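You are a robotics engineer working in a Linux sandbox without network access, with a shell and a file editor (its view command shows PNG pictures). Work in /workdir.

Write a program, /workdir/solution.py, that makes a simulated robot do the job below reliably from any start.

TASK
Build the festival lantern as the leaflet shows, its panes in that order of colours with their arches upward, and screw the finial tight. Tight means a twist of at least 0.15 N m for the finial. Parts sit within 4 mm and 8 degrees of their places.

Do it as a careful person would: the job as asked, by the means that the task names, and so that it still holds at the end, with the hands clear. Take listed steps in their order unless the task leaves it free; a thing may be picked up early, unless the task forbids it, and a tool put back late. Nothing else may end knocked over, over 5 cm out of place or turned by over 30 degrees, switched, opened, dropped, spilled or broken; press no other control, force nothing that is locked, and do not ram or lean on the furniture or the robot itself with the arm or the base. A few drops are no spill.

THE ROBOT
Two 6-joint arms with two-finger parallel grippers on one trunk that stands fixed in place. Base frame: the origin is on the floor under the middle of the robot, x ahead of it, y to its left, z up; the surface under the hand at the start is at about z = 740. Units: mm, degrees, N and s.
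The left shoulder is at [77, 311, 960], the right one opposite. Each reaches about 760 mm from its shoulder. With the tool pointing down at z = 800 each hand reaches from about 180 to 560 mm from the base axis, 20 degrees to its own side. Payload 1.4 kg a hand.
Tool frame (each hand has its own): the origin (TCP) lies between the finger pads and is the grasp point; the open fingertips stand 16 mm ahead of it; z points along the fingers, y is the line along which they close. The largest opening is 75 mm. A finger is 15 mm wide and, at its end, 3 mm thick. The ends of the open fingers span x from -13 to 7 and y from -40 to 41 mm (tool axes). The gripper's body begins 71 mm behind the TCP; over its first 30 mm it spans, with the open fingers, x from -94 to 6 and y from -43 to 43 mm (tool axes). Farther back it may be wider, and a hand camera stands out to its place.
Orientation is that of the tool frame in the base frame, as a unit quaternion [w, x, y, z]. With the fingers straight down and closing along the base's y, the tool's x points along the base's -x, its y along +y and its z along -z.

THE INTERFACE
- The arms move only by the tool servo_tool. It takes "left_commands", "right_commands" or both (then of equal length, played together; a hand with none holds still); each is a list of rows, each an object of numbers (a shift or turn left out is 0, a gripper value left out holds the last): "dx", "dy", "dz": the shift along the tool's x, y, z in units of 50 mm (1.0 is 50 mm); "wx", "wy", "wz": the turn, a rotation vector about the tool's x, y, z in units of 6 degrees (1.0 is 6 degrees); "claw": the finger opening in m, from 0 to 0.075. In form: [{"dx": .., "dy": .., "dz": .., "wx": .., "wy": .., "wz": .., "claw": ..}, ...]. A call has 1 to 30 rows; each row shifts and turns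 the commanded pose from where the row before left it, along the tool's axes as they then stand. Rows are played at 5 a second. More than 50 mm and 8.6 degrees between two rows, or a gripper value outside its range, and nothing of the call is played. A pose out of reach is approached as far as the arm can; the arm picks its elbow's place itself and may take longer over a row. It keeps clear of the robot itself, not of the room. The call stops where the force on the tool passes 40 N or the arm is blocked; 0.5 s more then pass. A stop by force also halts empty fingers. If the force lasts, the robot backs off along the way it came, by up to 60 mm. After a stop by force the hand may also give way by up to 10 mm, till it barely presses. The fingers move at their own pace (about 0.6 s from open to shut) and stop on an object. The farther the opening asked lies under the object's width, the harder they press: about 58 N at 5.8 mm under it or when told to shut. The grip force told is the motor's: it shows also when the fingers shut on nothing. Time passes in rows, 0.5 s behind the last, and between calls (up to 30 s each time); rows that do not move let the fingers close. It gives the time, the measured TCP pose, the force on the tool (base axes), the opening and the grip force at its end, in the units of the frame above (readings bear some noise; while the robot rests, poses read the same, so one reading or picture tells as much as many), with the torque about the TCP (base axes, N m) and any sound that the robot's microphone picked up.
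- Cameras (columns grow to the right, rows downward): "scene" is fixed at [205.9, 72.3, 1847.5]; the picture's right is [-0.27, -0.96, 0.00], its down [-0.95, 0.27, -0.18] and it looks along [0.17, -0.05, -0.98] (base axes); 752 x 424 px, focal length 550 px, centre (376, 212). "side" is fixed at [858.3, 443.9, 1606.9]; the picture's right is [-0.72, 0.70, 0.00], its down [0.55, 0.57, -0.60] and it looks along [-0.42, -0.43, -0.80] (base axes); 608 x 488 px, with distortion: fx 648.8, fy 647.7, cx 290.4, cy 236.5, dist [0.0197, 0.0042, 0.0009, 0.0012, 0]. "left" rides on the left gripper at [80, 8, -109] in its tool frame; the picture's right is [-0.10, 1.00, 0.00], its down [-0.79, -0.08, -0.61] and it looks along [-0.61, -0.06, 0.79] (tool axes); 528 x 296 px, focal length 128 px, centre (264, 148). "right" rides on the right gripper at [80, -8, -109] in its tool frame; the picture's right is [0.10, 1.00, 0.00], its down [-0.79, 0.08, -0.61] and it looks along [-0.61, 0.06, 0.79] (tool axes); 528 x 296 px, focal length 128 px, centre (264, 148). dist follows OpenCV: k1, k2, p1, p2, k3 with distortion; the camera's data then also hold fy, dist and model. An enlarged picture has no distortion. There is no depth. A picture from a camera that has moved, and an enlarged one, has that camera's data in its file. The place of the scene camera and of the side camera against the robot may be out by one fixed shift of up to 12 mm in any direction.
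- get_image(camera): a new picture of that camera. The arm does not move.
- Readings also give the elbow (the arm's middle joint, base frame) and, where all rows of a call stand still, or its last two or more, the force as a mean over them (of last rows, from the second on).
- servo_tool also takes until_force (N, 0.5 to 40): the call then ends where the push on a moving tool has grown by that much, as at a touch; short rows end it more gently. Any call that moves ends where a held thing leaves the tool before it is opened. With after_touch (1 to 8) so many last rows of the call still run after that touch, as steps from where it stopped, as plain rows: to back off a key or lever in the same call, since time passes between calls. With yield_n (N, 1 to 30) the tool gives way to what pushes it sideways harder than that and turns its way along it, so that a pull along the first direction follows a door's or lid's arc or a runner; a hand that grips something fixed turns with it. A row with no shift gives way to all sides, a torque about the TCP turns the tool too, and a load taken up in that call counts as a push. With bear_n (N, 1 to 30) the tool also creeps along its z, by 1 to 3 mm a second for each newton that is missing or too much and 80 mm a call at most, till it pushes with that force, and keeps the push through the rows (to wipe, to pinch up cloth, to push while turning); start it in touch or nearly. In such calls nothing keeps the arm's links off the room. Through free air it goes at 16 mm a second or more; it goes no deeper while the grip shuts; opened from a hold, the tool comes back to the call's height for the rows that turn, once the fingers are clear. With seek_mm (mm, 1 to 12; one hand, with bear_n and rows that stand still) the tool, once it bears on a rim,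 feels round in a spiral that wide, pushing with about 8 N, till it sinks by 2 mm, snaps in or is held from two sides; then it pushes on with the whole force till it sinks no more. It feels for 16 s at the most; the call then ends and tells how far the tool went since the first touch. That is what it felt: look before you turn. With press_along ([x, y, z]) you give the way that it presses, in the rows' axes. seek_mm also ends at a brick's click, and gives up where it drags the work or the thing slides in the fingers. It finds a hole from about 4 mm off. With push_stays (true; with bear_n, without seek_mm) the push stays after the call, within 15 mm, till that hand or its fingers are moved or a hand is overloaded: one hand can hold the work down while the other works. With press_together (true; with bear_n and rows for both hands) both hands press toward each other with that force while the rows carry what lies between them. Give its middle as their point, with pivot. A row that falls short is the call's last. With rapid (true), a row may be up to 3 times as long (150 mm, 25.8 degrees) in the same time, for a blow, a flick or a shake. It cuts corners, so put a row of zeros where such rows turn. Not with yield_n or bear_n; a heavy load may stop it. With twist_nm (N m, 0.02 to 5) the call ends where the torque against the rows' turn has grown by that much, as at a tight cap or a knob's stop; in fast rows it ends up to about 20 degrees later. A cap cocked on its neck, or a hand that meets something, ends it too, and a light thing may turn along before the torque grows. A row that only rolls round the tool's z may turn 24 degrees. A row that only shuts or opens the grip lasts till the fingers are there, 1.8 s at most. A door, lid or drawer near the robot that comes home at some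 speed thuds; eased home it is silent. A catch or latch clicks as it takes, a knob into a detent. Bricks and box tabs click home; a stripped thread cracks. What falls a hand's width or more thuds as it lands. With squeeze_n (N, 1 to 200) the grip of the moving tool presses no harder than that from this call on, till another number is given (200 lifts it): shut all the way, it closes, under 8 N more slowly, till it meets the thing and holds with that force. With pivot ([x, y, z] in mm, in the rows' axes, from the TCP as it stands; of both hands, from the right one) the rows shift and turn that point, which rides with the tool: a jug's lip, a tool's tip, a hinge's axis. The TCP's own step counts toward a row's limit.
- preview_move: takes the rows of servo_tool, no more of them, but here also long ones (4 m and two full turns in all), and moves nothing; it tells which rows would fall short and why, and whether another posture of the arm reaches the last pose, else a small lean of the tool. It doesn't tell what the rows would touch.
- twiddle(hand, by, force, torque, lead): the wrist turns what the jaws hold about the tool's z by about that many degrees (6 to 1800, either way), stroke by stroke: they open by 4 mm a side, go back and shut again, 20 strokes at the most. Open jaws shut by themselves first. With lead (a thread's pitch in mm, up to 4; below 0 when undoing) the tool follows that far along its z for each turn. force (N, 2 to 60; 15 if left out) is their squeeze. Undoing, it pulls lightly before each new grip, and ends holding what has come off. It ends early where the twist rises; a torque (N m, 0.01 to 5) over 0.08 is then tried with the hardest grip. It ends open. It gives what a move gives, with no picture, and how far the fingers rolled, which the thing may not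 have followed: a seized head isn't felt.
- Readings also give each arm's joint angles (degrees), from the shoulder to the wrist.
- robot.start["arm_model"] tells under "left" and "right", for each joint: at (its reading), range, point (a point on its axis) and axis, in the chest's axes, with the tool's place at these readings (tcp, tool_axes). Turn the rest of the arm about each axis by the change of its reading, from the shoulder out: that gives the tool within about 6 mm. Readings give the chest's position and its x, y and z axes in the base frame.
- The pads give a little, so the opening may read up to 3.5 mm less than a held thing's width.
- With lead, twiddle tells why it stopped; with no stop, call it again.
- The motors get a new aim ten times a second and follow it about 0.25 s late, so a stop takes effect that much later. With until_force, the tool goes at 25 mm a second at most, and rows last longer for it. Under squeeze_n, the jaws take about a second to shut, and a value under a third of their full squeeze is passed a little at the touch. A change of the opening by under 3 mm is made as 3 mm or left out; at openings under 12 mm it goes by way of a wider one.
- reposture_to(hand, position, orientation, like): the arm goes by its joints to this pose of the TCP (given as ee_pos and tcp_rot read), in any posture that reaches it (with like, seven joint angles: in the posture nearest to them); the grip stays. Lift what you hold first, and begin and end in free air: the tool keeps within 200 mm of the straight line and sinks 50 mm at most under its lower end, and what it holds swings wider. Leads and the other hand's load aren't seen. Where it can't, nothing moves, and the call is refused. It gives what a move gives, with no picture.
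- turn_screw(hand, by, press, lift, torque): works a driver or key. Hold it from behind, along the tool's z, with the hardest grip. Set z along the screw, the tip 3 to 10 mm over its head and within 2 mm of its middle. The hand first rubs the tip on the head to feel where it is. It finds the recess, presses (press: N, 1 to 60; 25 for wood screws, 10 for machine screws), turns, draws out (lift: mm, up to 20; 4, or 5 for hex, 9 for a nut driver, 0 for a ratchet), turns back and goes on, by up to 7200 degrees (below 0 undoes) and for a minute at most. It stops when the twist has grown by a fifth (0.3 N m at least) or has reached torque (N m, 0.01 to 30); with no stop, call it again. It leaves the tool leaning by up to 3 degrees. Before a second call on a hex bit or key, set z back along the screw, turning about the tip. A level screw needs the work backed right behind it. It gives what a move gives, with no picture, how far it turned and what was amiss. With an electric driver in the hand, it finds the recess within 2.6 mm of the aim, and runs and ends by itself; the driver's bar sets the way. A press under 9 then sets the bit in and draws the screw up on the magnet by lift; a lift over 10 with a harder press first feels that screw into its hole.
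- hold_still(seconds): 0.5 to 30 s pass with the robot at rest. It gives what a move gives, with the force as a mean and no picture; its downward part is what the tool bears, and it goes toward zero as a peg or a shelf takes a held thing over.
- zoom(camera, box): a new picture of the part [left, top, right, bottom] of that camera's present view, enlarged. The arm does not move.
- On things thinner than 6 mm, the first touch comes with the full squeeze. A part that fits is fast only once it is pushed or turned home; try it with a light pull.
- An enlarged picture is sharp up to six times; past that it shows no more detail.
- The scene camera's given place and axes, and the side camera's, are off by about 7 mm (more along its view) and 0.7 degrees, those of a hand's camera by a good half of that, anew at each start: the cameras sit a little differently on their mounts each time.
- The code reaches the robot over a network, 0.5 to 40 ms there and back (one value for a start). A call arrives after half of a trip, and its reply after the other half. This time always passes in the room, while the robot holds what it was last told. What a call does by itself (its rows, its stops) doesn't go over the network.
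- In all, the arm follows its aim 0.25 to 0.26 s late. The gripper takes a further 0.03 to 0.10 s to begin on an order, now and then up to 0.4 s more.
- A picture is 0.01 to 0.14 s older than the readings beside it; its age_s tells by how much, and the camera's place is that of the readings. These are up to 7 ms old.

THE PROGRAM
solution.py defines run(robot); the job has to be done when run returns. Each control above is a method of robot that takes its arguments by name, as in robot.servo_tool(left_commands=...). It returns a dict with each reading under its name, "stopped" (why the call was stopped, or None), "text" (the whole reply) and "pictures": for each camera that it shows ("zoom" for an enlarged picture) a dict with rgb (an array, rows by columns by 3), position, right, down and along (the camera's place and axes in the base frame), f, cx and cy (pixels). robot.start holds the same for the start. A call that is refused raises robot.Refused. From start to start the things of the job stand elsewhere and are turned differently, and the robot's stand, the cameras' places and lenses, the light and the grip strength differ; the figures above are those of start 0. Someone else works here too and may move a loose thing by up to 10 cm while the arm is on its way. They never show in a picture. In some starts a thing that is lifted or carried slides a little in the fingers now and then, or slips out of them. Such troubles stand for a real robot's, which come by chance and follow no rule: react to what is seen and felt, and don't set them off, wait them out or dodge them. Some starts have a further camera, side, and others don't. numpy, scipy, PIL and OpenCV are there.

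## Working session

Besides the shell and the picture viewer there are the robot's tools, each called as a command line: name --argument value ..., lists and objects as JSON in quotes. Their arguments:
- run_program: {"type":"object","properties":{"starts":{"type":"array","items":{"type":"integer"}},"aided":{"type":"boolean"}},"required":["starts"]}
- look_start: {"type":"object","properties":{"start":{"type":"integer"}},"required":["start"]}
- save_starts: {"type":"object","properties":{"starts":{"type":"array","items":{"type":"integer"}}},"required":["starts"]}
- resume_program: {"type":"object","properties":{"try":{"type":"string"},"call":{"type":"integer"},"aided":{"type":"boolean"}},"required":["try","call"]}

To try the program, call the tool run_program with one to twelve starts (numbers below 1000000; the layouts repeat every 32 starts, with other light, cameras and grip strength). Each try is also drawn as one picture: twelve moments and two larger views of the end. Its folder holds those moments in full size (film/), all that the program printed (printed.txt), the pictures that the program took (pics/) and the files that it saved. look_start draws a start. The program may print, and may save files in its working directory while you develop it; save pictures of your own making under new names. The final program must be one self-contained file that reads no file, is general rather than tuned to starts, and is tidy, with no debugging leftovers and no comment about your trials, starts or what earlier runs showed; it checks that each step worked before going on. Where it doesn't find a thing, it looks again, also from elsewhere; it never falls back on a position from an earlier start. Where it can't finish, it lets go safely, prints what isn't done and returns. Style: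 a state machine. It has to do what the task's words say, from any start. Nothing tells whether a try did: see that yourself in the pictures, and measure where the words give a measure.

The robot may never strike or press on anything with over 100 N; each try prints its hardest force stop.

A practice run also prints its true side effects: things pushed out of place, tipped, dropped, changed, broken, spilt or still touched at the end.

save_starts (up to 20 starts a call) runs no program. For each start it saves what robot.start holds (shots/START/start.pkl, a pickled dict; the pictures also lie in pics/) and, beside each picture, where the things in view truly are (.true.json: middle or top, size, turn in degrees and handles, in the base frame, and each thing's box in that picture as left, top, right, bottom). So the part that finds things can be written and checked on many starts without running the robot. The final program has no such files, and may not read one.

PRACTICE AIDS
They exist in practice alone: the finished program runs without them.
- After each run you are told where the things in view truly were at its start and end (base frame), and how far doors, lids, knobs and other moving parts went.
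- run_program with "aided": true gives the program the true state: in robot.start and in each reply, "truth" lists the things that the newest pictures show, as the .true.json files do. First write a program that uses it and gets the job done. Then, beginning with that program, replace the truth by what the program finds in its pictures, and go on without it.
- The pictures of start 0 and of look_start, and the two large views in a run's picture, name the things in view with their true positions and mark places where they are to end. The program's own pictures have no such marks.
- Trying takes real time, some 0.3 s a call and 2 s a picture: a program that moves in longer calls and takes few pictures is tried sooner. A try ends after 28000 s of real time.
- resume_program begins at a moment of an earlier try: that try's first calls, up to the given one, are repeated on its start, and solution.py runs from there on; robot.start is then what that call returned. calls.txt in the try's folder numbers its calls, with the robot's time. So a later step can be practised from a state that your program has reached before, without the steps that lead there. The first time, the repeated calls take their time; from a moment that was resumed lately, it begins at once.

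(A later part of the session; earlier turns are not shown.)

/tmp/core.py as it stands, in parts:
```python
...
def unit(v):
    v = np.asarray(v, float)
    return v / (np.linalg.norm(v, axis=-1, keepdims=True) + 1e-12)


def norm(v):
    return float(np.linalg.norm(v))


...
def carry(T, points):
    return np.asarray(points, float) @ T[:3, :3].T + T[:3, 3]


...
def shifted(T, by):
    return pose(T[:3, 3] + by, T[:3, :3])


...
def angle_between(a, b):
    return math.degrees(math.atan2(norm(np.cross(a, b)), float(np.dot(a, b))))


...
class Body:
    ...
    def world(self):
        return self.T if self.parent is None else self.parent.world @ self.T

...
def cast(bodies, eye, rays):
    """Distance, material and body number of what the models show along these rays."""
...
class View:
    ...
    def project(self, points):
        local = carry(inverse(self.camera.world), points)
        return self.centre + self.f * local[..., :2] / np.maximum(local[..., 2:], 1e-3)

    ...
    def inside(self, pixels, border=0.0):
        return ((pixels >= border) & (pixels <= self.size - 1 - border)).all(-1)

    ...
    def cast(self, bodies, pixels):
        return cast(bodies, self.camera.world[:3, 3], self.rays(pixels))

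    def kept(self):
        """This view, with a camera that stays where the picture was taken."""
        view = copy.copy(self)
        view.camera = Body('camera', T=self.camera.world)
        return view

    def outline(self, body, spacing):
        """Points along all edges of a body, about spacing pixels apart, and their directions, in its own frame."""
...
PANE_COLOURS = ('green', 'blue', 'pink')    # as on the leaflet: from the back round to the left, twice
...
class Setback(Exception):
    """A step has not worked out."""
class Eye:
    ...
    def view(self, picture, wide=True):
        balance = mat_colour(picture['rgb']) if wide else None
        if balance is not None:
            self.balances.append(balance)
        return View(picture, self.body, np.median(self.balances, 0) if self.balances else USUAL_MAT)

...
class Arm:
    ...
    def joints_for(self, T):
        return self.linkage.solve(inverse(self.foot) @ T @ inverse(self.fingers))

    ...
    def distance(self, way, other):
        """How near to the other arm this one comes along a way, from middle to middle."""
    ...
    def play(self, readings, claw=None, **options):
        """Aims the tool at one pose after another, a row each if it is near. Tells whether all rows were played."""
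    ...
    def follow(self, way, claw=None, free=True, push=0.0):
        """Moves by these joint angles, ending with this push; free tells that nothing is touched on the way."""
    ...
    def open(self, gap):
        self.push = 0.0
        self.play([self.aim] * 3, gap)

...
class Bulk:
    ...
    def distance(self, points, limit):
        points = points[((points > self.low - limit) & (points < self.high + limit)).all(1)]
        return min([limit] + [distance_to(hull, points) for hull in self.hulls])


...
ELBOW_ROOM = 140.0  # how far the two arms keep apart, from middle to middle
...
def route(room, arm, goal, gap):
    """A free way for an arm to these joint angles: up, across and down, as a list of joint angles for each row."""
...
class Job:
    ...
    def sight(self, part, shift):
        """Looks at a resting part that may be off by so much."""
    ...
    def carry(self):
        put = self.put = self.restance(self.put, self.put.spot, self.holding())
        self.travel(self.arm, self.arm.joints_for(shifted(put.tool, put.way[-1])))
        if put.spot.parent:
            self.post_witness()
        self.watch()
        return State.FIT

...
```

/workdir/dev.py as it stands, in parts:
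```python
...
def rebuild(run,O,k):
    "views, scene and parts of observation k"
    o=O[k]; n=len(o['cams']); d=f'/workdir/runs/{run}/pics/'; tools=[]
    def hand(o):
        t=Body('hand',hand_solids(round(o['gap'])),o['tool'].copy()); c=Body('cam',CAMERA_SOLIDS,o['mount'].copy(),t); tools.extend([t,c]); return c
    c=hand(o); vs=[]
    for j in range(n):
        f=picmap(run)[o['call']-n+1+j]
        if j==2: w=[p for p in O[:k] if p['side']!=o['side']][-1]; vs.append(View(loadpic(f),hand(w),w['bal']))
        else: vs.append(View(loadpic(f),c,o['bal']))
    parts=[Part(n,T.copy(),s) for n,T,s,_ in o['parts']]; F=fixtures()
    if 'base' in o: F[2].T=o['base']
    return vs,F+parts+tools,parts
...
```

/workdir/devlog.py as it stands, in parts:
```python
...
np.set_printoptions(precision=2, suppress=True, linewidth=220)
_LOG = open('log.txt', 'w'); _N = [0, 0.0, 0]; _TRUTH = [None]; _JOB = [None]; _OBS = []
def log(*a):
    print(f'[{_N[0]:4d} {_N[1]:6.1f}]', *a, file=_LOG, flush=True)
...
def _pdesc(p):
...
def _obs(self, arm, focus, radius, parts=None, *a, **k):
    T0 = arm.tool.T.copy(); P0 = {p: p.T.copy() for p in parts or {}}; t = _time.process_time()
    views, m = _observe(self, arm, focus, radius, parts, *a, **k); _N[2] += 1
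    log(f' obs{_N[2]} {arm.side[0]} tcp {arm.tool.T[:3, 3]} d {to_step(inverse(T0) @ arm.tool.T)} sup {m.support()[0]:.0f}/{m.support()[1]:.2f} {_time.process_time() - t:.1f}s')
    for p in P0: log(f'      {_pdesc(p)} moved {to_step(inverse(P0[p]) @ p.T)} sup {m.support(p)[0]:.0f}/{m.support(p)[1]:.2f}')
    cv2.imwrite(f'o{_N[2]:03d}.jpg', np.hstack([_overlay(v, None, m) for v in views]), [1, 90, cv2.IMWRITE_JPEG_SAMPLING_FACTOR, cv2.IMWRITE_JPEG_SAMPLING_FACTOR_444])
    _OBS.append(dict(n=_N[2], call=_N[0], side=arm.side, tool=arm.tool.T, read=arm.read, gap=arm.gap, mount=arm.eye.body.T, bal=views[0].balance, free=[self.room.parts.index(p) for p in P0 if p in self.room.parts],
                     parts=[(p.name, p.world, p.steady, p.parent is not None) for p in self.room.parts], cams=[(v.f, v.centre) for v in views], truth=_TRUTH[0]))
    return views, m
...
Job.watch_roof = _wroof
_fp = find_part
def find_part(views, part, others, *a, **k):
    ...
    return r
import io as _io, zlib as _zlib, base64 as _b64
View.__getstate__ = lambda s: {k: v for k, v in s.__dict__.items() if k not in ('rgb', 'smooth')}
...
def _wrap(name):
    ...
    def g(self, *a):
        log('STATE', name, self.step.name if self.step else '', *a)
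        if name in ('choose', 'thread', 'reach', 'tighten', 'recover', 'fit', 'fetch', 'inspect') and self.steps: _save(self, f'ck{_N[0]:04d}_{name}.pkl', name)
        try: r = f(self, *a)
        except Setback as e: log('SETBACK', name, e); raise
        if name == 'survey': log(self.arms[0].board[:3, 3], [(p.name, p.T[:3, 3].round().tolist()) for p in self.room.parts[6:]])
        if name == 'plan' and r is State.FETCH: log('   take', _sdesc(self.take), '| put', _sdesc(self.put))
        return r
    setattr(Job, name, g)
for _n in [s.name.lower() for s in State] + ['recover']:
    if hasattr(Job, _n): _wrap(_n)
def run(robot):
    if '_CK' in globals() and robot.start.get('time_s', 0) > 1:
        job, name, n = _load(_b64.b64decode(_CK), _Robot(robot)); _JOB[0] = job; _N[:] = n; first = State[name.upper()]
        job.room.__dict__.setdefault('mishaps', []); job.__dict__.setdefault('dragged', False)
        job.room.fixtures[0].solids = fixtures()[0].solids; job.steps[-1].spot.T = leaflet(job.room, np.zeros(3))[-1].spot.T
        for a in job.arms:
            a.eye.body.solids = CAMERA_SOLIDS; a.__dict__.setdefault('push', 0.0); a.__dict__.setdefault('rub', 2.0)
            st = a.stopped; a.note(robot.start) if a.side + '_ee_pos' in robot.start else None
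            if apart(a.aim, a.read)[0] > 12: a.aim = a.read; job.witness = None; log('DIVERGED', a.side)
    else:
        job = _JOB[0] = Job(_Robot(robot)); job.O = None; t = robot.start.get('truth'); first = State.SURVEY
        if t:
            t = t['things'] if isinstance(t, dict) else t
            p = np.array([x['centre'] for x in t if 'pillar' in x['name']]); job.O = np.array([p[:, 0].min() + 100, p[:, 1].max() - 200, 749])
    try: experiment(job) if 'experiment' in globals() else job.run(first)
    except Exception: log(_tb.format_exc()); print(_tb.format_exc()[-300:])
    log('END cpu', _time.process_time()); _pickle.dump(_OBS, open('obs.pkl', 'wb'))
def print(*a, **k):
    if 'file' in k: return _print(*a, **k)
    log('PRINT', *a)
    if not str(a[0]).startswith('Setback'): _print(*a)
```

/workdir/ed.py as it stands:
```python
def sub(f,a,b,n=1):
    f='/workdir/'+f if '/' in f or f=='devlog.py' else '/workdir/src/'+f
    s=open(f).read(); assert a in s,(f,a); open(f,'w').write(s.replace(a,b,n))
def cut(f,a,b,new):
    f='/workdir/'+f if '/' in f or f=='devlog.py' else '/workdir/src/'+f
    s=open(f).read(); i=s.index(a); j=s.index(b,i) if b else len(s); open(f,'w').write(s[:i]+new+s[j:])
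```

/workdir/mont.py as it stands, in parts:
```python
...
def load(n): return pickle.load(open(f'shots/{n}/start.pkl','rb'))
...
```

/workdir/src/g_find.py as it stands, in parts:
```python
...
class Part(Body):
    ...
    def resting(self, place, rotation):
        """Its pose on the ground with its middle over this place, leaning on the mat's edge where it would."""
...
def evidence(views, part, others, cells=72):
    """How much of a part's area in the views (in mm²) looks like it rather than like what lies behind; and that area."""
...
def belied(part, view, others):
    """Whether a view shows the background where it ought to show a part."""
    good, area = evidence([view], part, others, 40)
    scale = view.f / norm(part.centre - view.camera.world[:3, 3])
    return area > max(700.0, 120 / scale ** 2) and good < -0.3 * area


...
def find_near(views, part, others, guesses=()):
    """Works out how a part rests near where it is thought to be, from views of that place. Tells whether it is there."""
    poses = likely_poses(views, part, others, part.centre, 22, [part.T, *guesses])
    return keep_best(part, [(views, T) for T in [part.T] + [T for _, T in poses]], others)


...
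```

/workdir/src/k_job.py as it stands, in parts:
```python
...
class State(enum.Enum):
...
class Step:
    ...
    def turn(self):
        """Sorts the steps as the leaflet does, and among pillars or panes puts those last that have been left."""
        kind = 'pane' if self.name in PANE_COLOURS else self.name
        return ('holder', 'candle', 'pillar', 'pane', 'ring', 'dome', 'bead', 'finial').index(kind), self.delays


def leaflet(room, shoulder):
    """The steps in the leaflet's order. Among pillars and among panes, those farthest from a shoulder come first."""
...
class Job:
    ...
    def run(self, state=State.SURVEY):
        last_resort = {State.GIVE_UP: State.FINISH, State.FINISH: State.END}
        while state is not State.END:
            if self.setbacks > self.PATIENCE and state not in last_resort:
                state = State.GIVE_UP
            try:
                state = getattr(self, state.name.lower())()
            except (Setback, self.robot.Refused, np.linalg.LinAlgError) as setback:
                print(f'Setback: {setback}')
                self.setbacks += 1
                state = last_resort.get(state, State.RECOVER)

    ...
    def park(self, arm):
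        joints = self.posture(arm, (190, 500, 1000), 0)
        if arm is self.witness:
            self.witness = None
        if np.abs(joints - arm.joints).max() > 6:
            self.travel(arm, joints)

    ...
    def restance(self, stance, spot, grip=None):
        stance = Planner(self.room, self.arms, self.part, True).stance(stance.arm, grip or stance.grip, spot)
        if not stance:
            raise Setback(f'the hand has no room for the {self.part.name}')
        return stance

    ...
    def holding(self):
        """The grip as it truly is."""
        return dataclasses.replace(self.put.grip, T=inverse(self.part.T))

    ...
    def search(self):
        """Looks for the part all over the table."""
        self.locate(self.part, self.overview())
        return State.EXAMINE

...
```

View /workdir/v/a.png

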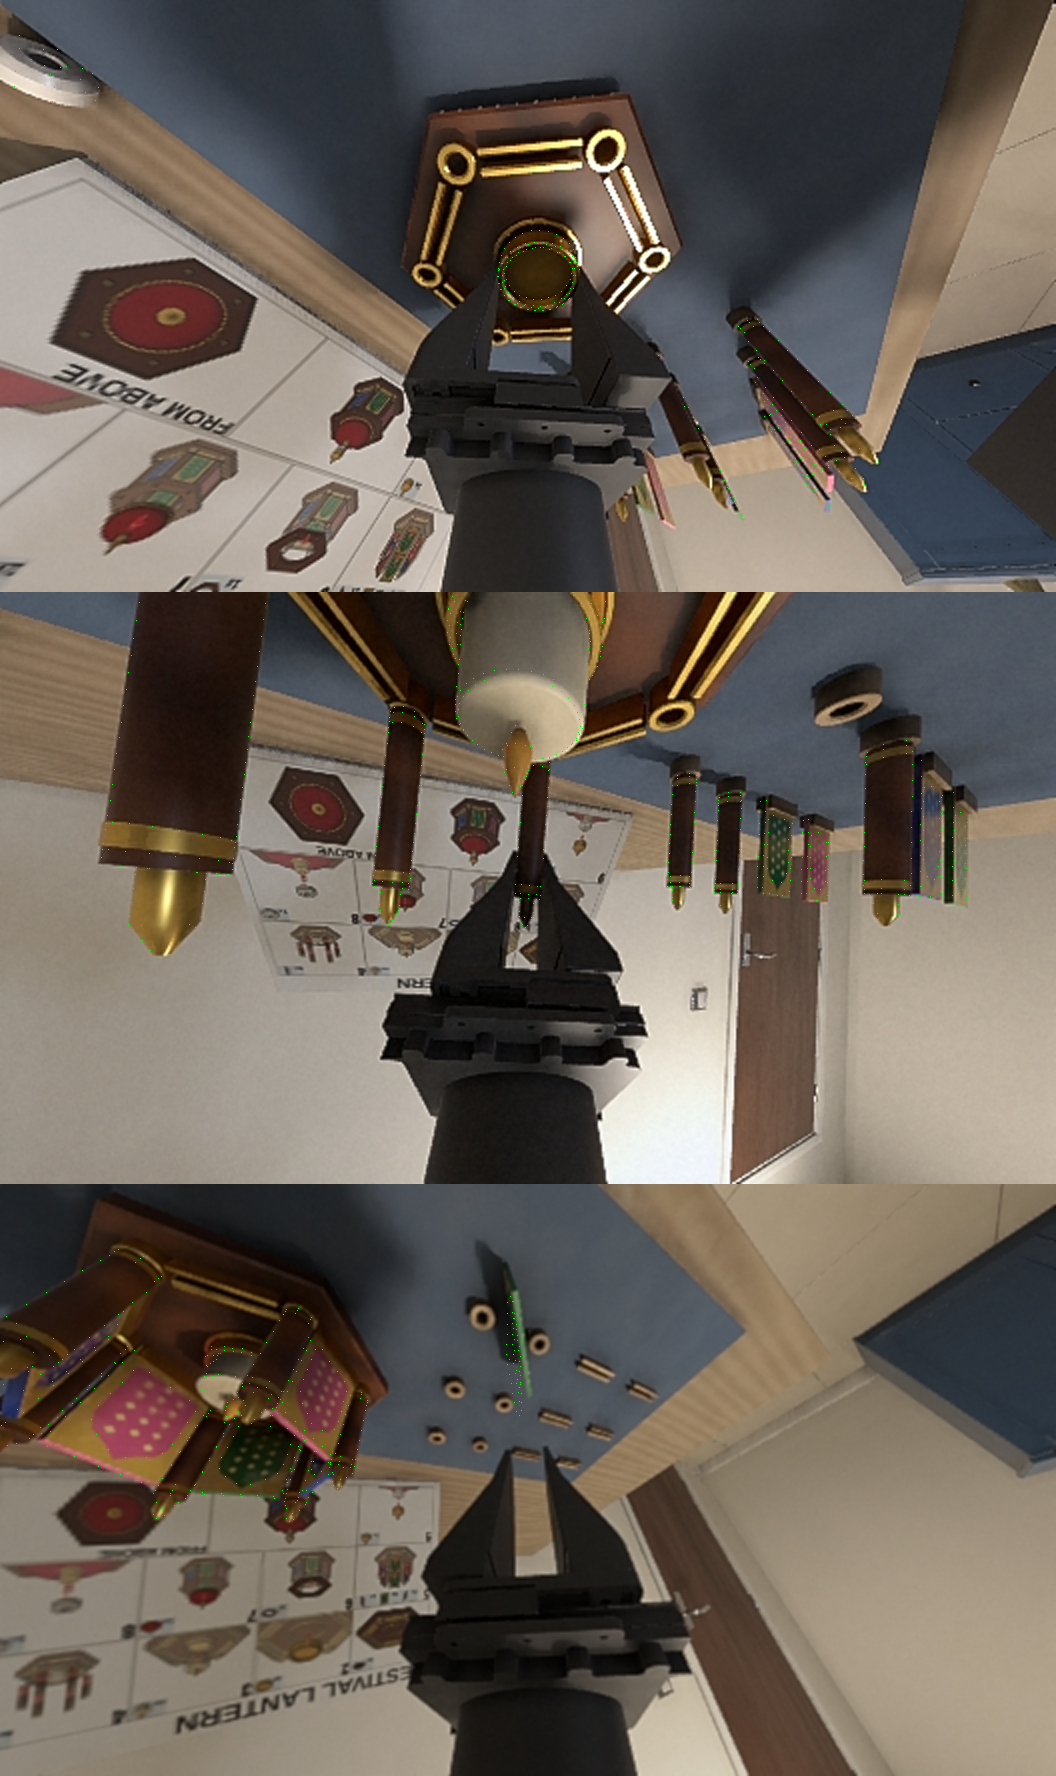

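```bash
cd /workdir && export OMP_NUM_THREADS=1 OPENBLAS_NUM_THREADS=1; python3 - <<'E'
from ed import *
sub('g_find.py','''    good, area = evidence([view], part, others, 40)
    scale = view.f / norm(part.centre - view.camera.world[:3, 3])
    return area > max(700.0, 120 / scale ** 2) and good < -0.3 * area
''','''    sight = part.centre - view.camera.world[:3, 3]
    if part.name in PANE_COLOURS and abs(unit(sight) @ part.world[:3, 0]) < 0.4:    # glare takes its colour away
        return False
    good, area = evidence([view], part, others, 40)
    return area > max(700.0, 120 * (norm(sight) / view.f) ** 2) and good < -0.3 * area
''')
E
cat > t_near.py <<'E'
from dev import *
# find_near on pairs of zoom views from run 034 sight() observations, starting from a disturbed pose
def one(a):
    run,k1,k2,pi=a; O=pickle.load(open(f'runs/{run}/obs.pkl','rb')); n=int(run.split('start')[1])
    v1,_,_=rebuild(run,O,k1); v2,scene,parts=rebuild(run,O,k2); p=parts[pi]; T=p.T.copy(); rng=np.random.default_rng(k1)
    views=[v1[1].kept(),v2[1].kept()]; p.T=p.resting(p.centre+rng.normal(0,7,3),Rotation.random(random_state=k1).as_matrix()); t=time.time()
    ok=find_near(views,p,[b for b in scene if b is not p and b.name not in('hand','cam')])
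    return f'{run} {k1},{k2} {p.name} ok{ok} dc{p.centre-carry(T,p.middle)} dax {angle_between(p.T[:3,2],T[:3,2]):.1f} z{T[2,2]:.2f} perched {p.perched} base{angle_between(views[0].camera.T[:3,3]-p.centre,views[1].camera.T[:3,3]-p.centre):.0f} {time.time()-t:.1f}s'
if __name__=='__main__':
    jobs=[]
    for run in sys.argv[1:]:
        O=pickle.load(open(f'runs/{run}/obs.pkl','rb')); seen=set()
        for k in range(8,len(O)-2):
            f=O[k]['free']
            if len(f)==1 and O[k+1]['free']==f and O[k-1]['free']!=f and not O[k]['parts'][f[0]][3] and not O[k+1]['parts'][f[0]][3] and not O[k]['parts'][f[0]][2] and (f[0],tuple((O[k]['parts'][f[0]][1][:3,3]/20).round())) not in seen:
                seen.add((f[0],tuple((O[k]['parts'][f[0]][1][:3,3]/20).round()))); jobs.append((run,k,k+1,f[0]))
    from multiprocessing import Pool
    print('\n'.join(Pool(2).map(one,jobs[:44],1)))
E
timeout 570 python3 t_near.py 034_start39 034_start41 034_start35 034_start34 034_start32 034_start43 2>&1 | cut -c1-200 | tail -50
```

```text
034_start39 9,10 holder okTrue dc[ 0.46  0.44 -0.14] dax 2.4 z1.00 perched True base43 0.9s
034_start39 23,24 candle okTrue dc[ 0.07 -0.45  0.93] dax 0.1 z1.00 perched True base7 0.7s
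034_start39 33,34 candle okTrue dc[-0.06 -0.85 -1.88] dax 1.7 z1.00 perched True base0 0.8s
034_start39 146,147 green okTrue dc[ 0.84 -0.08 -1.06] dax 0.2 z1.00 perched True base10 1.1s
034_start39 159,160 green okTrue dc[-1.23 -0.07  0.36] dax 1.9 z1.00 perched True base26 1.1s
034_start39 271,272 ring okTrue dc[-0.05  0.29  0.28] dax 0.1 z1.00 perched False base9 1.4s
034_start39 283,284 dome okTrue dc[ 1.34  0.29 -0.64] dax 0.2 z1.00 perched True base12 0.9s
034_start39 291,292 dome okFalse dc[ -4.32 -13.58 -77.69] dax 38.7 z1.00 perched False base0 2.1s
034_start39 294,295 bead okTrue dc[-0.26 -0.28  0.45] dax 0.2 z1.00 perched True base9 0.8s
034_start39 302,303 bead okFalse dc[  -0.18   -4.58 -157.51] dax 77.2 z1.00 perched False base0 0.5s
034_start39 305,306 finial okTrue dc[-11.2   -6.25   7.28] dax 120.5 z-0.00 perched True base12 1.0s
034_start39 314,315 finial okTrue dc[ 0.03  0.06 -0.5 ] dax 0.3 z0.00 perched False base5 1.2s
034_start41 9,10 holder okTrue dc[ 0.18 -0.39  0.87] dax 0.0 z1.00 perched False base9 1.5s
034_start41 80,81 holder okTrue dc[-0.03 -0.62  1.72] dax 0.1 z1.00 perched False base5 1.2s
034_start35 9,10 holder okTrue dc[ 0.47 -0.24 -0.32] dax 0.4 z1.00 perched False base8 1.8s
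034_start35 24,25 candle okTrue dc[-0.15  0.22  0.16] dax 0.5 z0.91 perched True base14 0.7s
034_start35 35,36 candle okTrue dc[ 1.94 -0.65 -1.  ] dax 2.8 z1.00 perched True base0 1.6s
034_start35 139,140 green okTrue dc[ 0.45 -0.03 -0.46] dax 0.0 z1.00 perched True base8 1.1s
034_start35 257,258 green okTrue dc[  3.65   1.78 -12.59] dax 117.0 z0.95 perched True base10 1.2s
034_start35 261,262 green okTrue dc[  5.57   2.81 -11.9 ] dax 139.8 z0.76 perched True base11 1.1s
034_start35 283,284 green okTrue dc[ 17.88   7.63 -23.51] dax 74.1 z0.93 perched True base7 1.3s
034_start34 9,10 holder okTrue dc[-0.54  0.02  1.65] dax 0.2 z1.00 perched False base4 1.2s
034_start34 23,24 candle okTrue dc[0.02 0.03 0.1 ] dax 0.1 z0.95 perched True base8 0.7s
034_start34 37,38 candle okTrue dc[ 0.13 -0.35 -0.63] dax 2.3 z1.00 perched True base0 1.0s
034_start32 10,11 holder okTrue dc[-0.65  0.3   0.45] dax 1.3 z1.00 perched True base10 0.9s
034_start32 18,19 holder okTrue dc[ 0.3  -0.34 -0.01] dax 0.2 z1.00 perched False base5 1.5s
034_start32 33,34 candle okTrue dc[-0.77 -0.59  1.68] dax 0.2 z1.00 perched False base5 0.8s
034_start32 41,42 candle okTrue dc[-0.41  0.3  -0.33] dax 1.9 z1.00 perched True base0 1.2s
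034_start32 143,144 pillar okTrue dc[-1.86  1.84  6.69] dax 2.2 z0.01 perched True base5 1.1s
034_start32 156,157 pillar okTrue dc[-0.03 -0.05  6.98] dax 6.9 z0.00 perched True base0 1.1s
034_start32 176,177 pillar okTrue dc[-13.51  30.82  37.17] dax 55.6 z0.14 perched True base11 1.6s
034_start32 200,201 pillar okTrue dc[-8.2  -0.95  5.75] dax 172.5 z-0.13 perched True base8 1.2s
034_start43 9,10 holder okTrue dc[ 0.15 -0.18  0.32] dax 1.1 z0.95 perched True base12 1.1s
034_start43 23,24 candle okTrue dc[-0.19  0.25  0.23] dax 0.5 z0.91 perched True base11 0.8s
034_start43 33,34 candle okTrue dc[ 2.9   1.53 -1.4 ] dax 3.7 z1.00 perched True base0 1.2s
034_start43 141,142 green okFalse dc[ -8.06  12.43 -18.93] dax 113.9 z1.00 perched False base15 0.8s
```

```bash
cd /workdir && for f in runs/0{13,14,15,16,17,18,19,27,34}_*/log.txt; do grep -B3 -A1 "left the\|left its" $f | grep "STOPPED\|play" | cut -c1-170 | sed "s|^|$(echo $f | cut -d/ -f2) |" | head -12; done 2>/dev/null | head -60; grep -h -i "someone\|moved by" runs/*/printed.txt | head
```

```text
015_start0 [ 107   99.2]    play r n10 claw None  tcp [-44.73  48.31 119.74] err [20.14 24.85 19.22] 8.14 F [0.9 2.5 9. ] M [-0.06  0.01  0.  ] gap 5.9
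015_start0 [ 110  101.8]    STOPPED stopped in row 8 (right hand): the held thing left the tool; the commanded pose is now the measured one
015_start0 [ 110  101.8]    play r n8 claw None  tcp [-64.46  25.4  101.7 ] err [-0.51  3.39  1.51] 0.67 F [-0.4 -1.2  0.5] M [0.   0.02 0.  ] gap 0.0
015_start2 [ 173  151.8]    STOPPED stopped in row 6 (right hand): the held thing left the tool; the commanded pose is now the measured one
015_start2 [ 173  151.8]    play r n6 claw None  tcp [ 51.6   29.14 113.1 ] err [-1.   -4.85  2.7 ] 0.81 F [-0.7  0.1  3. ] M [ 0.03 -0.04  0.03] gap 0.0
027_start1 [ 753  624.2]    play l n6 claw 0 {'squeeze_n': 30.0} tcp [-101.5   274.62   89.79] err [-0.34 -0.71 -0.82] 0.45 F [0.  0.5 0.4] M [ 0.02  0.03 -0.02] gap 3.2
027_start1 [ 754  625.8]    play l n5 claw None  tcp [-101.04  274.26  105.09] err [ 0.57 -0.18 -1.56] 0.27 F [-0.5 -0.2 -1.4] M [ 0.06  0.03 -0.04] gap 3.2
027_start1 [ 755  626.9]    STOPPED stopped in row 4 (left hand): the held thing left the tool; the commanded pose is now the measured one
027_start1 [ 755  626.9]    play l n5 claw None  tcp [-101.97  275.45  119.7 ] err [-0.21  0.49 -3.91] 0.41 F [-0.8  0.2 -0.9] M [-0.02 -0.05  0.  ] gap 0.0
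034_start34 [ 272  316.4]    STOPPED stopped in row 5 (right hand): the held thing left the tool; the commanded pose is now the measured one
034_start34 [ 272  316.4]    play r n10 claw None  tcp [ 21.06  83.81 130.09] err [-32.77  51.61   3.37] 13.34 F [-0.7  0.  -0.3] M [ 0.03 -0.02  0.03] gap 0.0
034_start34 [ 396  514.9]    STOPPED stopped in row 5 (left hand): the held thing left the tool; the commanded pose is now the measured one
034_start34 [ 396  514.9]    play l n10 claw None  tcp [ 20.84 126.62 117.04] err [20.82 56.4  -7.26] 18.16 F [-0.3  0.7 -0.3] M [-0.02 -0.01 -0.01] gap 0.0
034_start35 [ 945  834.9]    STOPPED stopped in row 13 (left hand): the held thing left the tool; the commanded pose is now the measured one
034_start35 [ 945  834.9]    play l n45 claw None  tcp [-36.03 199.97 179.92] err [ 39.07 195.88  56.39] 106.68 F [ 1.2  0.4 -1.2] M [ 0.   -0.02 -0.05] gap 0.0
```

```bash
cd /workdir && export OMP_NUM_THREADS=1 OPENBLAS_NUM_THREADS=1; python3 - <<'E'
from ed import *
sub('k_job.py',"except (Setback, self.robot.Refused, np.linalg.LinAlgError) as setback:","except (Setback, self.robot.Refused, ArithmeticError, ValueError) as setback:")
sub('devlog.py',"cams=[(v.f, v.centre) for v in views], truth","cams=[(v.f, v.centre) for v in views], camT=[v.camera.world for v in views], bals=[v.balance for v in views], base=self.room.base.T, leaf=self.room.leaflet.T, truth")
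cut('devlog.py',"_fp = find_part","import io as _io",'''def _outline(view, part, scene):
    im = view.rgb[:, :, ::-1].copy(); loc, d = view.outline(part, 4); P = carry(part.world, loc); px = view.project(P); i = np.flatnonzero(view.inside(px))
    if len(i):
        al = unit(view.project(P[i] + .01 * d[i] @ part.world[:3, :3].T) - px[i]); n = al[:, ::-1] * [1, -1]
        dep = view.cast([part], np.r_[px[i] - .004 * n, px[i] + .004 * n])[0]
        for p in px[i][np.abs(dep.reshape(2, -1).min(0) - np.linalg.norm(P[i] - view.camera.world[:3, 3], axis=1)) < 1.2]: im[int(p[1] + .5), int(p[0] + .5)] = (0, 255, 0)
    return im
def _finder(name):
    f = globals()[name]
    def g(views, part, others, *a, **k):
        t = _time.process_time(); T0 = part.world; r = f(views, part, others, *a, **k)
        log('  FIND', name, r, _pdesc(part), f'z{part.world[2, 2]:.2f} perched {part.perched} moved {norm(carry(part.world - T0, part.middle)):.1f}', f'{_time.process_time() - t:.0f}s')
        _OBS.append(dict(n=-1, find=name, call=_N[0], side='', ok=r, T0=T0, T=part.world, name=part.name, camT=[v.camera.world for v in views], cams=[(v.f, v.centre) for v in views], bals=[v.balance for v in views], truth=_TRUTH[0],
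                         base=_JOB[0].room.base.T, leaf=_JOB[0].room.leaflet.T, parts=[(p.name, p.world) for p in _JOB[0].room.parts if p is not part]))
        vs = sorted(views, key=lambda v: np.abs(v.project(part.centre) / v.size - .5).max())[:2]
        if vs and len({v.rgb.shape for v in vs}) == 1: cv2.imwrite(f'f{_N[0]:04d}_{name[5:]}_{part.name}.jpg', np.hstack([_outline(v, part, others) for v in vs]), [1, 90, cv2.IMWRITE_JPEG_SAMPLING_FACTOR, cv2.IMWRITE_JPEG_SAMPLING_FACTOR_444])
        return r
    globals()[name] = g
for _n in ('find_part', 'find_near', 'find_in_hand'): _finder(_n)
_ts = Job.take_stock
def _tsl(self, view):
    n = len(self.doubtful); _ts(self, view)
    if len(self.doubtful) > n: log('  DOUBTFUL', [_pdesc(p) for p in self.doubtful[n:]])
Job.take_stock = _tsl
''')
sub('devlog.py',"'fit', 'fetch', 'inspect')","'fit', 'fetch', 'examine', 'nudge', 'search')")
sub('devlog.py',"        except Setback as e: log('SETBACK', name, e); raise\n","""        except Setback as e: log('SETBACK', name, e); raise
        except Exception as e: log('SETBACK CRASH', _tb.format_exc()); raise Setback('crash')
        if _N[0] > _BUDGET[0] and name not in ('give_up', 'finish'): log('BUDGET'); return State.END
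""")
sub('devlog.py',"_OBS = []\n","_OBS = []; _BUDGET = [2600]\n")
sub('devlog.py',"        if name == 'plan' and r is State.FETCH:","        if name == 'plan' and r in (State.FETCH, State.CARRY):")
sub('devlog.py',"for _n in [s.name.lower() for s in State] + ['recover']:","for _n in [s.name.lower() for s in State]:")
cut('devlog.py',"        job.room.__dict__.setdefault('mishaps'","            st = a.stopped","        for a in job.arms:\n")
sub('devlog.py',"log('STATE', name, self.step.name if self.step else '', *a)","log('STATE', name, self.step.name if self.step else '', f'sb{self.setbacks}', f'rt{_time.time() - _T0:.0f}')")
sub('devlog.py',"_LOG = open(","_T0 = _time.time(); _LOG = open(")
sub('./dev.py',"        if j==2: w=[p for p in O[:k] if p['side']!=o['side']][-1];","        if j==2: w=[p for p in O[:k] if p['side'] not in (o['side'],'')][-1];")
E
cat > x6.py <<'E'
# dev only: drops parts on purpose, to practise picking them up again
import re as _re
_SAB = dict(done=set(), rng=None)
_carry0, _choose0 = Job.carry, Job.choose
def _sab_carry(self):
    step, arm, rng = self.step, self.arm, _SAB['rng']
    if id(step) not in _SAB['done'] and self.put.spot is step.spot:
        _SAB['done'].add(id(step))
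        if rng.random() < _SAB['p'].get(step.turn[0], 0):
            put = self.put = self.restance(self.put, self.put.spot, self.holding())
            way = route(self.room, arm, arm.joints_for(shifted(put.tool, put.way[-1])), arm.gap)
            if self.witness and arm.distance(way, self.witness) < ELBOW_ROOM: self.park(self.witness)
            k = int(rng.integers(1, max(2, min(15, len(way) * 2 // 3))))
            arm.follow(way[:k]); log('SABOTAGE', _pdesc(self.part))
            arm.play([arm.aim] * 3, arm.gap + 25); arm.play([arm.aim] * 3, 0)
            raise Setback('dropped on purpose')
    return _carry0(self)
def _sab_choose(self):
    if self.step and self.setbacks > 9 and not self.step.part and not (self.arm and self.arm.load):
        used = [s.part for s in self.steps]; p = sorted((p for p in self.room.parts if p.name == self.step.name and p not in used), key=lambda p: p.steady)[0]
        log('SKIP', _pdesc(p)); self.step.part = p; self.setbacks = 0; self.doubtful = []
        if p.name not in PANE_COLOURS + ('pillar',): return State.FINISH
    r = _choose0(self)
    return State.FINISH if self.step and self.step.turn[0] > max(_SAB['p']) else r
Job.carry, Job.choose = _sab_carry, _sab_choose
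_recover0 = Job.recover
def _sab_recover(self):
    r = _recover0(self)
    return State.CHOOSE if self.setbacks > 9 and r in (State.SEARCH, State.EXAMINE) else r
Job.recover = _sab_recover
def experiment(job):
    m = _re.search(r'start(\d+)', _os.getcwd()); n = int(m.group(1)) if m else int(abs(job.robot.start['left_ee_pos'][0] * 10))
    _SAB['rng'] = np.random.default_rng(n); _SAB['p'] = [{0: .5, 1: .5, 2: .6}, {3: .6}, {4: .7, 5: .7, 6: .7, 7: .7}][n % 3]; _BUDGET[0] = _X6
    log('MODE', _os.getcwd(), n, _SAB['p']); job.run()
E
echo "_X6 = 260" > /tmp/b.py; ./build.sh x6.py /tmp/b.py; cat st.py
```

```text
2733 solution.py
# st.py RUN [start]: one line per step with setbacks
import sys,re,glob
for d in sorted(glob.glob(f'/workdir/runs/{sys.argv[1]}_*'+(sys.argv[2] if len(sys.argv)>2 else '')),key=lambda d:(len(d),d)):
    try: L=open(d+'/log.txt').read().split('\n')
    except Exception: continue
    out=[]; 
    for i,l in enumerate(L):
        c=l[1:5].strip()
        if 'STATE choose' in l: 
            m=l.split('choose')[1].strip(); out.append(m[:3]) if m else None
        elif 'SETBACK' in l: out.append(f'<{c} '+l.split('SETBACK ')[1].replace('the ','')[:70]+'>')
        elif 'STATE give_up' in l: out.append('GIVEUP')
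        elif 'Traceback' in l: out.append('CRASH '+' / '.join(x.strip() for x in L[i:] if x and not x.startswith('['))[-260:])
        elif 'TEXT' in l: out.append(f'({c} '+l.split('TEXT ')[1][:20]+')')
        elif 'STATE thread' in l: out.append('THREAD')
        elif 'STATE run_down' in l: out[-1] += '.'
        elif 'STATE tighten' in l: out[-1] += '!'
        elif 'is tight' in l: out.append(l.split('tight:')[1])
        elif 'STATE finish' in l: out.append('FINISH')
    print(d.split('/')[-1],L[-2][:13],' '.join(out)[:int(sys.argv[3]) if len(sys.argv)>3 else 1100])
```

run_program --starts '[64,66,69]' --aided true

```text
start 64: the program ran to its end; ended at 137 s after 99 calls; force stops 0; side effects: none; picture: runs/041_start64/film.png
truly, at the start (base frame, mm): lantern pillar middle [365.0, 115.0, 802.0], turned -90.0 degrees; lantern pane middle [365.0, 242.0, 792.0], turned -90.0 degrees; lantern pillar middle [440.0, 115.0, 802.0], turned -90.0 degrees; lantern pane middle [440.0, 322.0, 792.0], turned -90.0 degrees; lantern pillar middle [515.0, 115.0, 802.0], turned -90.0 degrees; lantern pane middle [440.0, 242.0, 792.0], turned -90.0 degrees; lantern pillar middle [365.0, 170.0, 802.0], turned -90.0 degrees; lantern pane middle [515.0, 322.0, 792.0], turned -90.0 degrees; lantern pillar middle [440.0, 170.0, 802.0], turned -90.0 degrees; lantern pane middle [515.0, 242.0, 792.0], turned -90.0 degrees; lantern pillar middle [515.0, 170.0, 802.0], turned -90.0 degrees; lantern pane middle [365.0, 322.0, 792.0], turned -90.0 degrees; candle holder middle [579.0, 41.0, 757.0], turned 87.0 degrees; battery candle middle [244.0, -191.0, 766.0], turned -164.0 degrees; roof ring middle [480.0, -230.0, 755.0], turned -90.0 degrees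; lantern dome middle [413.0, -434.0, 794.0], turned 62.0 degrees
truly, at the end (base frame, mm): lantern pillar middle [365.0, 115.0, 802.0], turned -90.0 degrees; lantern pane middle [365.0, 242.0, 792.0], turned -90.0 degrees; lantern pillar middle [440.0, 115.0, 802.0], turned -90.0 degrees; lantern pane middle [440.0, 322.0, 792.0], turned -90.0 degrees; lantern pillar middle [515.0, 115.0, 802.0], turned -90.0 degrees; lantern pane middle [440.0, 242.0, 792.0], turned -90.0 degrees; lantern pillar middle [365.0, 170.0, 802.0], turned -90.0 degrees; lantern pane middle [515.0, 322.0, 792.0], turned -90.0 degrees; lantern pillar middle [440.0, 170.0, 802.0], turned -90.0 degrees; lantern pane middle [515.0, 242.0, 792.0], turned -90.0 degrees; lantern pillar middle [515.0, 170.0, 802.0], turned -90.0 degrees; lantern pane middle [365.0, 322.0, 792.0], turned -90.0 degrees; candle holder middle [579.0, 41.0, 757.0], turned 87.0 degrees; battery candle middle [244.0, -191.0, 766.0], turned -164.0 degrees; roof ring middle [480.0, -230.0, 755.0], turned -90.0 degrees; lantern dome middle [413.0, -434.0, 794.0], turned 62.0 degrees
Not done: candle, pillar, pillar, pillar, pillar, pillar, pillar, pink, green, blue, blue, green, pink, ring, dome, bead, finial

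start 66: the program ran to its end; ended at 136 s after 99 calls; force stops 0; side effects: none; picture: runs/041_start66/film.png
truly, at the start (base frame, mm): lantern pillar middle [365.0, 65.0, 802.0], turned -90.0 degrees; lantern pane middle [365.0, 192.0, 792.0], turned -90.0 degrees; lantern pillar middle [440.0, 65.0, 802.0], turned -90.0 degrees; lantern pane middle [440.0, 272.0, 792.0], turned -90.0 degrees; lantern pillar middle [515.0, 65.0, 802.0], turned -90.0 degrees; lantern pane middle [440.0, 192.0, 792.0], turned -90.0 degrees; lantern pillar middle [365.0, 120.0, 802.0], turned -90.0 degrees; lantern pane middle [515.0, 272.0, 792.0], turned -90.0 degrees; lantern pillar middle [440.0, 120.0, 802.0], turned -90.0 degrees; lantern pane middle [515.0, 192.0, 792.0], turned -90.0 degrees; lantern pillar middle [515.0, 120.0, 802.0], turned -90.0 degrees; lantern pane middle [365.0, 272.0, 792.0], turned -90.0 degrees; candle holder middle [329.0, -5.0, 757.0], turned 96.0 degrees; battery candle middle [245.0, -17.0, 770.0], turned -35.0 degrees; roof ring middle [455.0, -347.0, 755.0], turned -90.0 degrees; lantern dome middle [481.0, -522.0, 790.0], turned 107.0 degrees
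truly, at the end (base frame, mm): lantern pillar middle [365.0, 65.0, 802.0], turned -90.0 degrees; lantern pane middle [365.0, 192.0, 792.0], turned -90.0 degrees; lantern pillar middle [440.0, 65.0, 802.0], turned -90.0 degrees; lantern pane middle [440.0, 272.0, 792.0], turned -90.0 degrees; lantern pillar middle [515.0, 65.0, 802.0], turned -90.0 degrees; lantern pane middle [440.0, 192.0, 792.0], turned -90.0 degrees; lantern pillar middle [365.0, 120.0, 802.0], turned -90.0 degrees; lantern pane middle [515.0, 272.0, 792.0], turned -90.0 degrees; lantern pillar middle [440.0, 120.0, 802.0], turned -90.0 degrees; lantern pane middle [515.0, 192.0, 792.0], turned -90.0 degrees; lantern pillar middle [515.0, 120.0, 802.0], turned -90.0 degrees; lantern pane middle [365.0, 272.0, 792.0], turned -90.0 degrees; candle holder middle [329.0, -5.0, 757.0], turned 96.0 degrees; battery candle middle [245.0, -17.0, 770.0], turned -35.0 degrees; roof ring middle [455.0, -347.0, 755.0], turned -90.0 degrees; lantern dome middle [481.0, -522.0, 790.0], turned 107.0 degrees
Not done: candle, pillar, pillar, pillar, pillar, pillar, pillar, pink, green, blue, blue, green, pink, ring, dome, bead, finial

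start 69: the program ran to its end; ended at 135 s after 97 calls; force stops 0; side effects: none; picture: runs/041_start69/film.png
truly, at the start (base frame, mm): lantern pillar middle [365.0, 165.0, 802.0], turned -90.0 degrees; lantern pane middle [365.0, 292.0, 792.0], turned -90.0 degrees; lantern pillar middle [440.0, 165.0, 802.0], turned -90.0 degrees; lantern pane middle [440.0, 372.0, 792.0], turned -90.0 degrees; lantern pillar middle [515.0, 165.0, 802.0], turned -90.0 degrees; lantern pane middle [440.0, 292.0, 792.0], turned -90.0 degrees; lantern pillar middle [365.0, 220.0, 802.0], turned -90.0 degrees; lantern pane middle [515.0, 372.0, 792.0], turned -90.0 degrees; lantern pillar middle [440.0, 220.0, 802.0], turned -90.0 degrees; lantern pane middle [515.0, 292.0, 792.0], turned -90.0 degrees; lantern pillar middle [515.0, 220.0, 802.0], turned -90.0 degrees; lantern pane middle [365.0, 372.0, 792.0], turned -90.0 degrees; candle holder middle [267.0, 27.0, 757.0], turned 140.0 degrees; battery candle middle [440.0, -426.0, 766.0], turned -103.0 degrees; roof ring middle [331.0, -213.0, 755.0], turned 163.0 degrees; lantern dome middle [524.0, -290.0, 794.0], turned -109.0 degrees
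truly, at the end (base frame, mm): lantern pillar middle [365.0, 165.0, 802.0], turned -90.0 degrees; lantern pane middle [365.0, 292.0, 792.0], turned -90.0 degrees; lantern pillar middle [440.0, 165.0, 802.0], turned -90.0 degrees; lantern pane middle [440.0, 372.0, 792.0], turned -90.0 degrees; lantern pillar middle [515.0, 165.0, 802.0], turned -90.0 degrees; lantern pane middle [440.0, 292.0, 792.0], turned -90.0 degrees; lantern pillar middle [365.0, 220.0, 802.0], turned -90.0 degrees; lantern pane middle [515.0, 372.0, 792.0], turned -90.0 degrees; lantern pillar middle [440.0, 220.0, 802.0], turned -90.0 degrees; lantern pane middle [515.0, 292.0, 792.0], turned -90.0 degrees; lantern pillar middle [515.0, 220.0, 802.0], turned -90.0 degrees; lantern pane middle [365.0, 372.0, 792.0], turned -90.0 degrees; candle holder middle [267.0, 27.0, 757.0], turned 140.0 degrees; battery candle middle [440.0, -426.0, 766.0], turned -103.0 degrees; roof ring middle [331.0, -213.0, 755.0], turned 163.0 degrees; lantern dome middle [524.0, -290.0, 794.0], turned -109.0 degrees
Not done: candle, pillar, pillar, pillar, pillar, pillar, pillar, pink, green, blue, blue, green, pink, ring, dome, bead, finial
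```

```bash
cd /workdir; for s in 64 66 69; do grep -v "play\| obs" runs/041_start$s/log.txt | grep -v "^\[.*\]       " | cut -c1-210 | head -42; done | head -110
```

```text
[   0    0.0] MODE /workdir/runs/041_start64 64 {3: 0.6}
[   0    0.0] STATE survey  sb0 rt0
[  10    8.8]   FIND find_part True dome [ -51.7  -405.15    0.82] ax[-0.46  0.69] | est-true [-0.06 -0.61  0.81] tilt 0 z1.00 perched True moved 407.9 2s
[  10    8.8]   FIND find_part True ring [  15.07 -200.33    0.03] ax[0.02 0.  ] | est-true [ 0.07 -0.33  0.03] tilt 0 z1.00 perched False moved 200.9 2s
[  10    8.8]   FIND find_part True candle [-221.61 -161.42   -9.  ] ax[ 0.01 -0.  ] | est-true [-0.6  -0.43 -0.  ] tilt 0 z1.00 perched False moved 274.3 2s
[  10    8.8]   FIND find_part True holder [115.18  69.09   6.71] ax[-16.02   6.22] | est-true [-1.05 -1.05  6.24] tilt 0 z0.95 perched True moved 133.0 3s
[  10    8.8]   FIND find_part True bead [ 100.77 -427.54   -9.  ] ax[0. 0.] z1.00 perched False moved 439.3 2s
[  10    8.8]   FIND find_part True finial [-195.76 -257.72   12.7 ] ax[57.26  2.12] z-0.00 perched False moved 313.2 2s
[  10    8.8] [469.12 -33.87 752.27] [('pink', [-100.0, 272.0, 0.0]), ('blue', [-100.0, 352.0, 0.0]), ('blue', [-25.0, 272.0, 0.0]), ('green', [-25.0, 352.0, 0.0]), ('green', [50.0, 272.0, 0.0]), ('pink', [50.0
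[  10    8.8] STATE choose  sb0 rt31
[  10    8.8] STATE plan holder sb0 rt31
[  10    8.8] STATE examine holder sb0 rt31
[  43   70.0] SETBACK CRASH Traceback (most recent call last):
  File "solution.py", line 2671, in g
    try: r = f(self, *a)
             ~^^^^^^^^^^
  File "solution.py", line 2179, in examine
    if not (views and find_near(views, part, self.room.scene(part), [spot.world for spot in spots])):
                      ~~~~~~~~~^^^^^^^^^^^^^^^^^^^^^^^^^^^^^^^^^^^^^^^^^^^^^^^^^^^^^^^^^^^^^^^^^^^^
  File "solution.py", line 2638, in g
    t = _time.process_time(); T0 = part.world; r = f(views, part, others, *a, **k)
                                                   ~^^^^^^^^^^^^^^^^^^^^^^^^^^^^^^
  File "solution.py", line 1068, in find_near
    poses = likely_poses(views, part, others, part.centre, 22, [part.T, *guesses])
  File "solution.py", line 1030, in likely_poses
    clues = [Clues(view, part, others, place, part.radius + 1.3 * spread) for view in views]
             ~~~~~^^^^^^^^^^^^^^^^^^^^^^^^^^^^^^^^^^^^^^^^^^^^^^^^^^^^^^^
  File "solution.py", line 965, in __init__
    colour, shows = view.colour(pixels), view.inside(pixels)
                    ~~~~~~~~~~~^^^^^^^^
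  File "solution.py", line 445, in colour
    return colour_of(self.sample(pixels)) - self.balance
                     ~~~~~~~~~~~^^^^^^^^
  File "solution.py", line 442, in sample
    return cv2.remap(self.smooth, pixels[..., 0], pixels[..., 1], cv2.INTER_LINEAR, borderMode=cv2.BORDER_REPLICATE)
                     ^^^^^^^^^^^
AttributeError: 'View' object has no attribute 'smooth'

[  43   70.0] PRINT Setback: crash
[  43   70.0] STATE recover holder sb1 rt82
[  43   70.0] STATE examine holder sb1 rt82
[  49   76.1] SETBACK CRASH Traceback (most recent call last):
[   0    0.0] MODE /workdir/runs/041_start66 66 {0: 0.5, 1: 0.5, 2: 0.6}
[   0    0.0] STATE survey  sb0 rt0
[  10    8.8]   FIND find_part True dome [  16.12 -438.23   -2.87] ax[-0.1 -5.8] | est-true [ 0.04 -0.78  0.9 ] tilt 7 z0.99 perched True moved 443.1 2s
[  10    8.8]   FIND find_part True ring [ -10.04 -267.42    0.03] ax[0.03 0.03] | est-true [-0.04 -0.42  0.03] tilt 0 z1.00 perched False moved 267.6 2s
[  10    8.8]   FIND find_part True candle [-212.61   62.9    -3.13] ax[-15.81  -0.08] | est-true [ 0.21 -0.14  0.86] tilt 17 z0.96 perched True moved 228.6 2s
[  10    8.8]   FIND find_part True holder [-136.22   74.75   -0.  ] ax[0.01 0.  ] | est-true [-0.24 -0.24 -0.1 ] tilt 0 z1.00 perched False moved 155.4 2s
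[  10    8.8]   FIND find_part True bead [-124.37  -88.43    0.  ] ax[0. 0.] z1.00 perched False moved 152.6 2s
[  10    8.8]   FIND find_part True finial [-217.55 -199.11    3.74] ax[-12.31 -55.96] z0.00 perched False moved 309.3 2s
[  10    8.8] [453.66 -72.7  764.42] [('pink', [-100.0, 272.0, 0.0]), ('blue', [-100.0, 352.0, 0.0]), ('blue', [-25.0, 272.0, 0.0]), ('green', [-25.0, 352.0, 0.0]), ('green', [50.0, 272.0, 0.0]), ('pink', [50.0
[  10    8.8] STATE choose  sb0 rt30
[  10    8.8] STATE plan holder sb0 rt30
[  10    8.8] STATE examine holder sb0 rt30
[  43   68.6] SETBACK CRASH Traceback (most recent call last):
  File "solution.py", line 2671, in g
    try: r = f(self, *a)
             ~^^^^^^^^^^
  File "solution.py", line 2179, in examine
    if not (views and find_near(views, part, self.room.scene(part), [spot.world for spot in spots])):
                      ~~~~~~~~~^^^^^^^^^^^^^^^^^^^^^^^^^^^^^^^^^^^^^^^^^^^^^^^^^^^^^^^^^^^^^^^^^^^^
  File "solution.py", line 2638, in g
    t = _time.process_time(); T0 = part.world; r = f(views, part, others, *a, **k)
                                                   ~^^^^^^^^^^^^^^^^^^^^^^^^^^^^^^
  File "solution.py", line 1068, in find_near
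    poses = likely_poses(views, part, others, part.centre, 22, [part.T, *guesses])
  File "solution.py", line 1030, in likely_poses
    clues = [Clues(view, part, others, place, part.radius + 1.3 * spread) for view in views]
             ~~~~~^^^^^^^^^^^^^^^^^^^^^^^^^^^^^^^^^^^^^^^^^^^^^^^^^^^^^^^
  File "solution.py", line 965, in __init__
    colour, shows = view.colour(pixels), view.inside(pixels)
                    ~~~~~~~~~~~^^^^^^^^
  File "solution.py", line 445, in colour
    return colour_of(self.sample(pixels)) - self.balance
                     ~~~~~~~~~~~^^^^^^^^
  File "solution.py", line 442, in sample
    return cv2.remap(self.smooth, pixels[..., 0], pixels[..., 1], cv2.INTER_LINEAR, borderMode=cv2.BORDER_REPLICATE)
                     ^^^^^^^^^^^
AttributeError: 'View' object has no attribute 'smooth'

[  43   68.6] PRINT Setback: crash
[  43   68.6] STATE recover holder sb1 rt81
[  43   68.6] STATE examine holder sb1 rt81
[  49   75.0] SETBACK CRASH Traceback (most recent call last):
[   0    0.0] MODE /workdir/runs/041_start69 69 {0: 0.5, 1: 0.5, 2: 0.6}
[   0    0.0] STATE survey  sb0 rt0
[  10    9.2]   FIND find_part True dome [  59.74 -310.52    0.04] ax[-0.11  0.02] | est-true [ 0.66 -0.51  0.04] tilt 0 z1.00 perched False moved 316.2 3s
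[  10    9.2]   FIND find_part True ring [-134.47 -233.56    3.43] ax[ 1.41 -0.21] | est-true [-0.32 -0.58  3.43] tilt 0 z1.00 perched True moved 269.5 2s
[  10    9.2]   FIND find_part True candle [ -25.44 -446.37   -9.  ] ax[-0.01  0.02] | est-true [-0.45 -0.36  0.  ] tilt 0 z1.00 perched False moved 447.2 2s
[  10    9.2]   FIND find_part True holder [-197.33    7.62    3.53] ax[-3.48 -8.34] | est-true [ 0.16 -0.53  3.33] tilt 0 z0.99 perched True moved 197.9 2s
[  10    9.2]   FIND find_part True bead [-118.28 -460.59   -9.  ] ax[-0.01  0.01] z1.00 perched False moved 475.6 2s
[  10    9.2]   FIND find_part True finial [  88.82 -393.99   12.79] ax[-17.32 -53.63] z0.18 perched True moved 418.4 2s
[  10    9.2] [477.13  29.12 758.78] [('pink', [-100.0, 272.0, 0.0]), ('blue', [-100.0, 352.0, 0.0]), ('blue', [-25.0, 272.0, 0.0]), ('green', [-25.0, 352.0, 0.0]), ('green', [50.0, 272.0, 0.0]), ('pink', [50.0
[  10    9.2] STATE choose  sb0 rt30
[  10    9.2] STATE plan holder sb0 rt30
[  10    9.2] STATE examine holder sb0 rt30
[  42   68.6] SETBACK CRASH Traceback (most recent call last):
  File "solution.py", line 2671, in g
    try: r = f(self, *a)
             ~^^^^^^^^^^
  File "solution.py", line 2179, in examine
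    if not (views and find_near(views, part, self.room.scene(part), [spot.world for spot in spots])):
                      ~~~~~~~~~^^^^^^^^^^^^^^^^^^^^^^^^^^^^^^^^^^^^^^^^^^^^^^^^^^^^^^^^^^^^^^^^^^^^
  File "solution.py", line 2638, in g
    t = _time.process_time(); T0 = part.world; r = f(views, part, others, *a, **k)
                                                   ~^^^^^^^^^^^^^^^^^^^^^^^^^^^^^^
  File "solution.py", line 1068, in find_near
    poses = likely_poses(views, part, others, part.centre, 22, [part.T, *guesses])
  File "solution.py", line 1030, in likely_poses
    clues = [Clues(view, part, others, place, part.radius + 1.3 * spread) for view in views]
```

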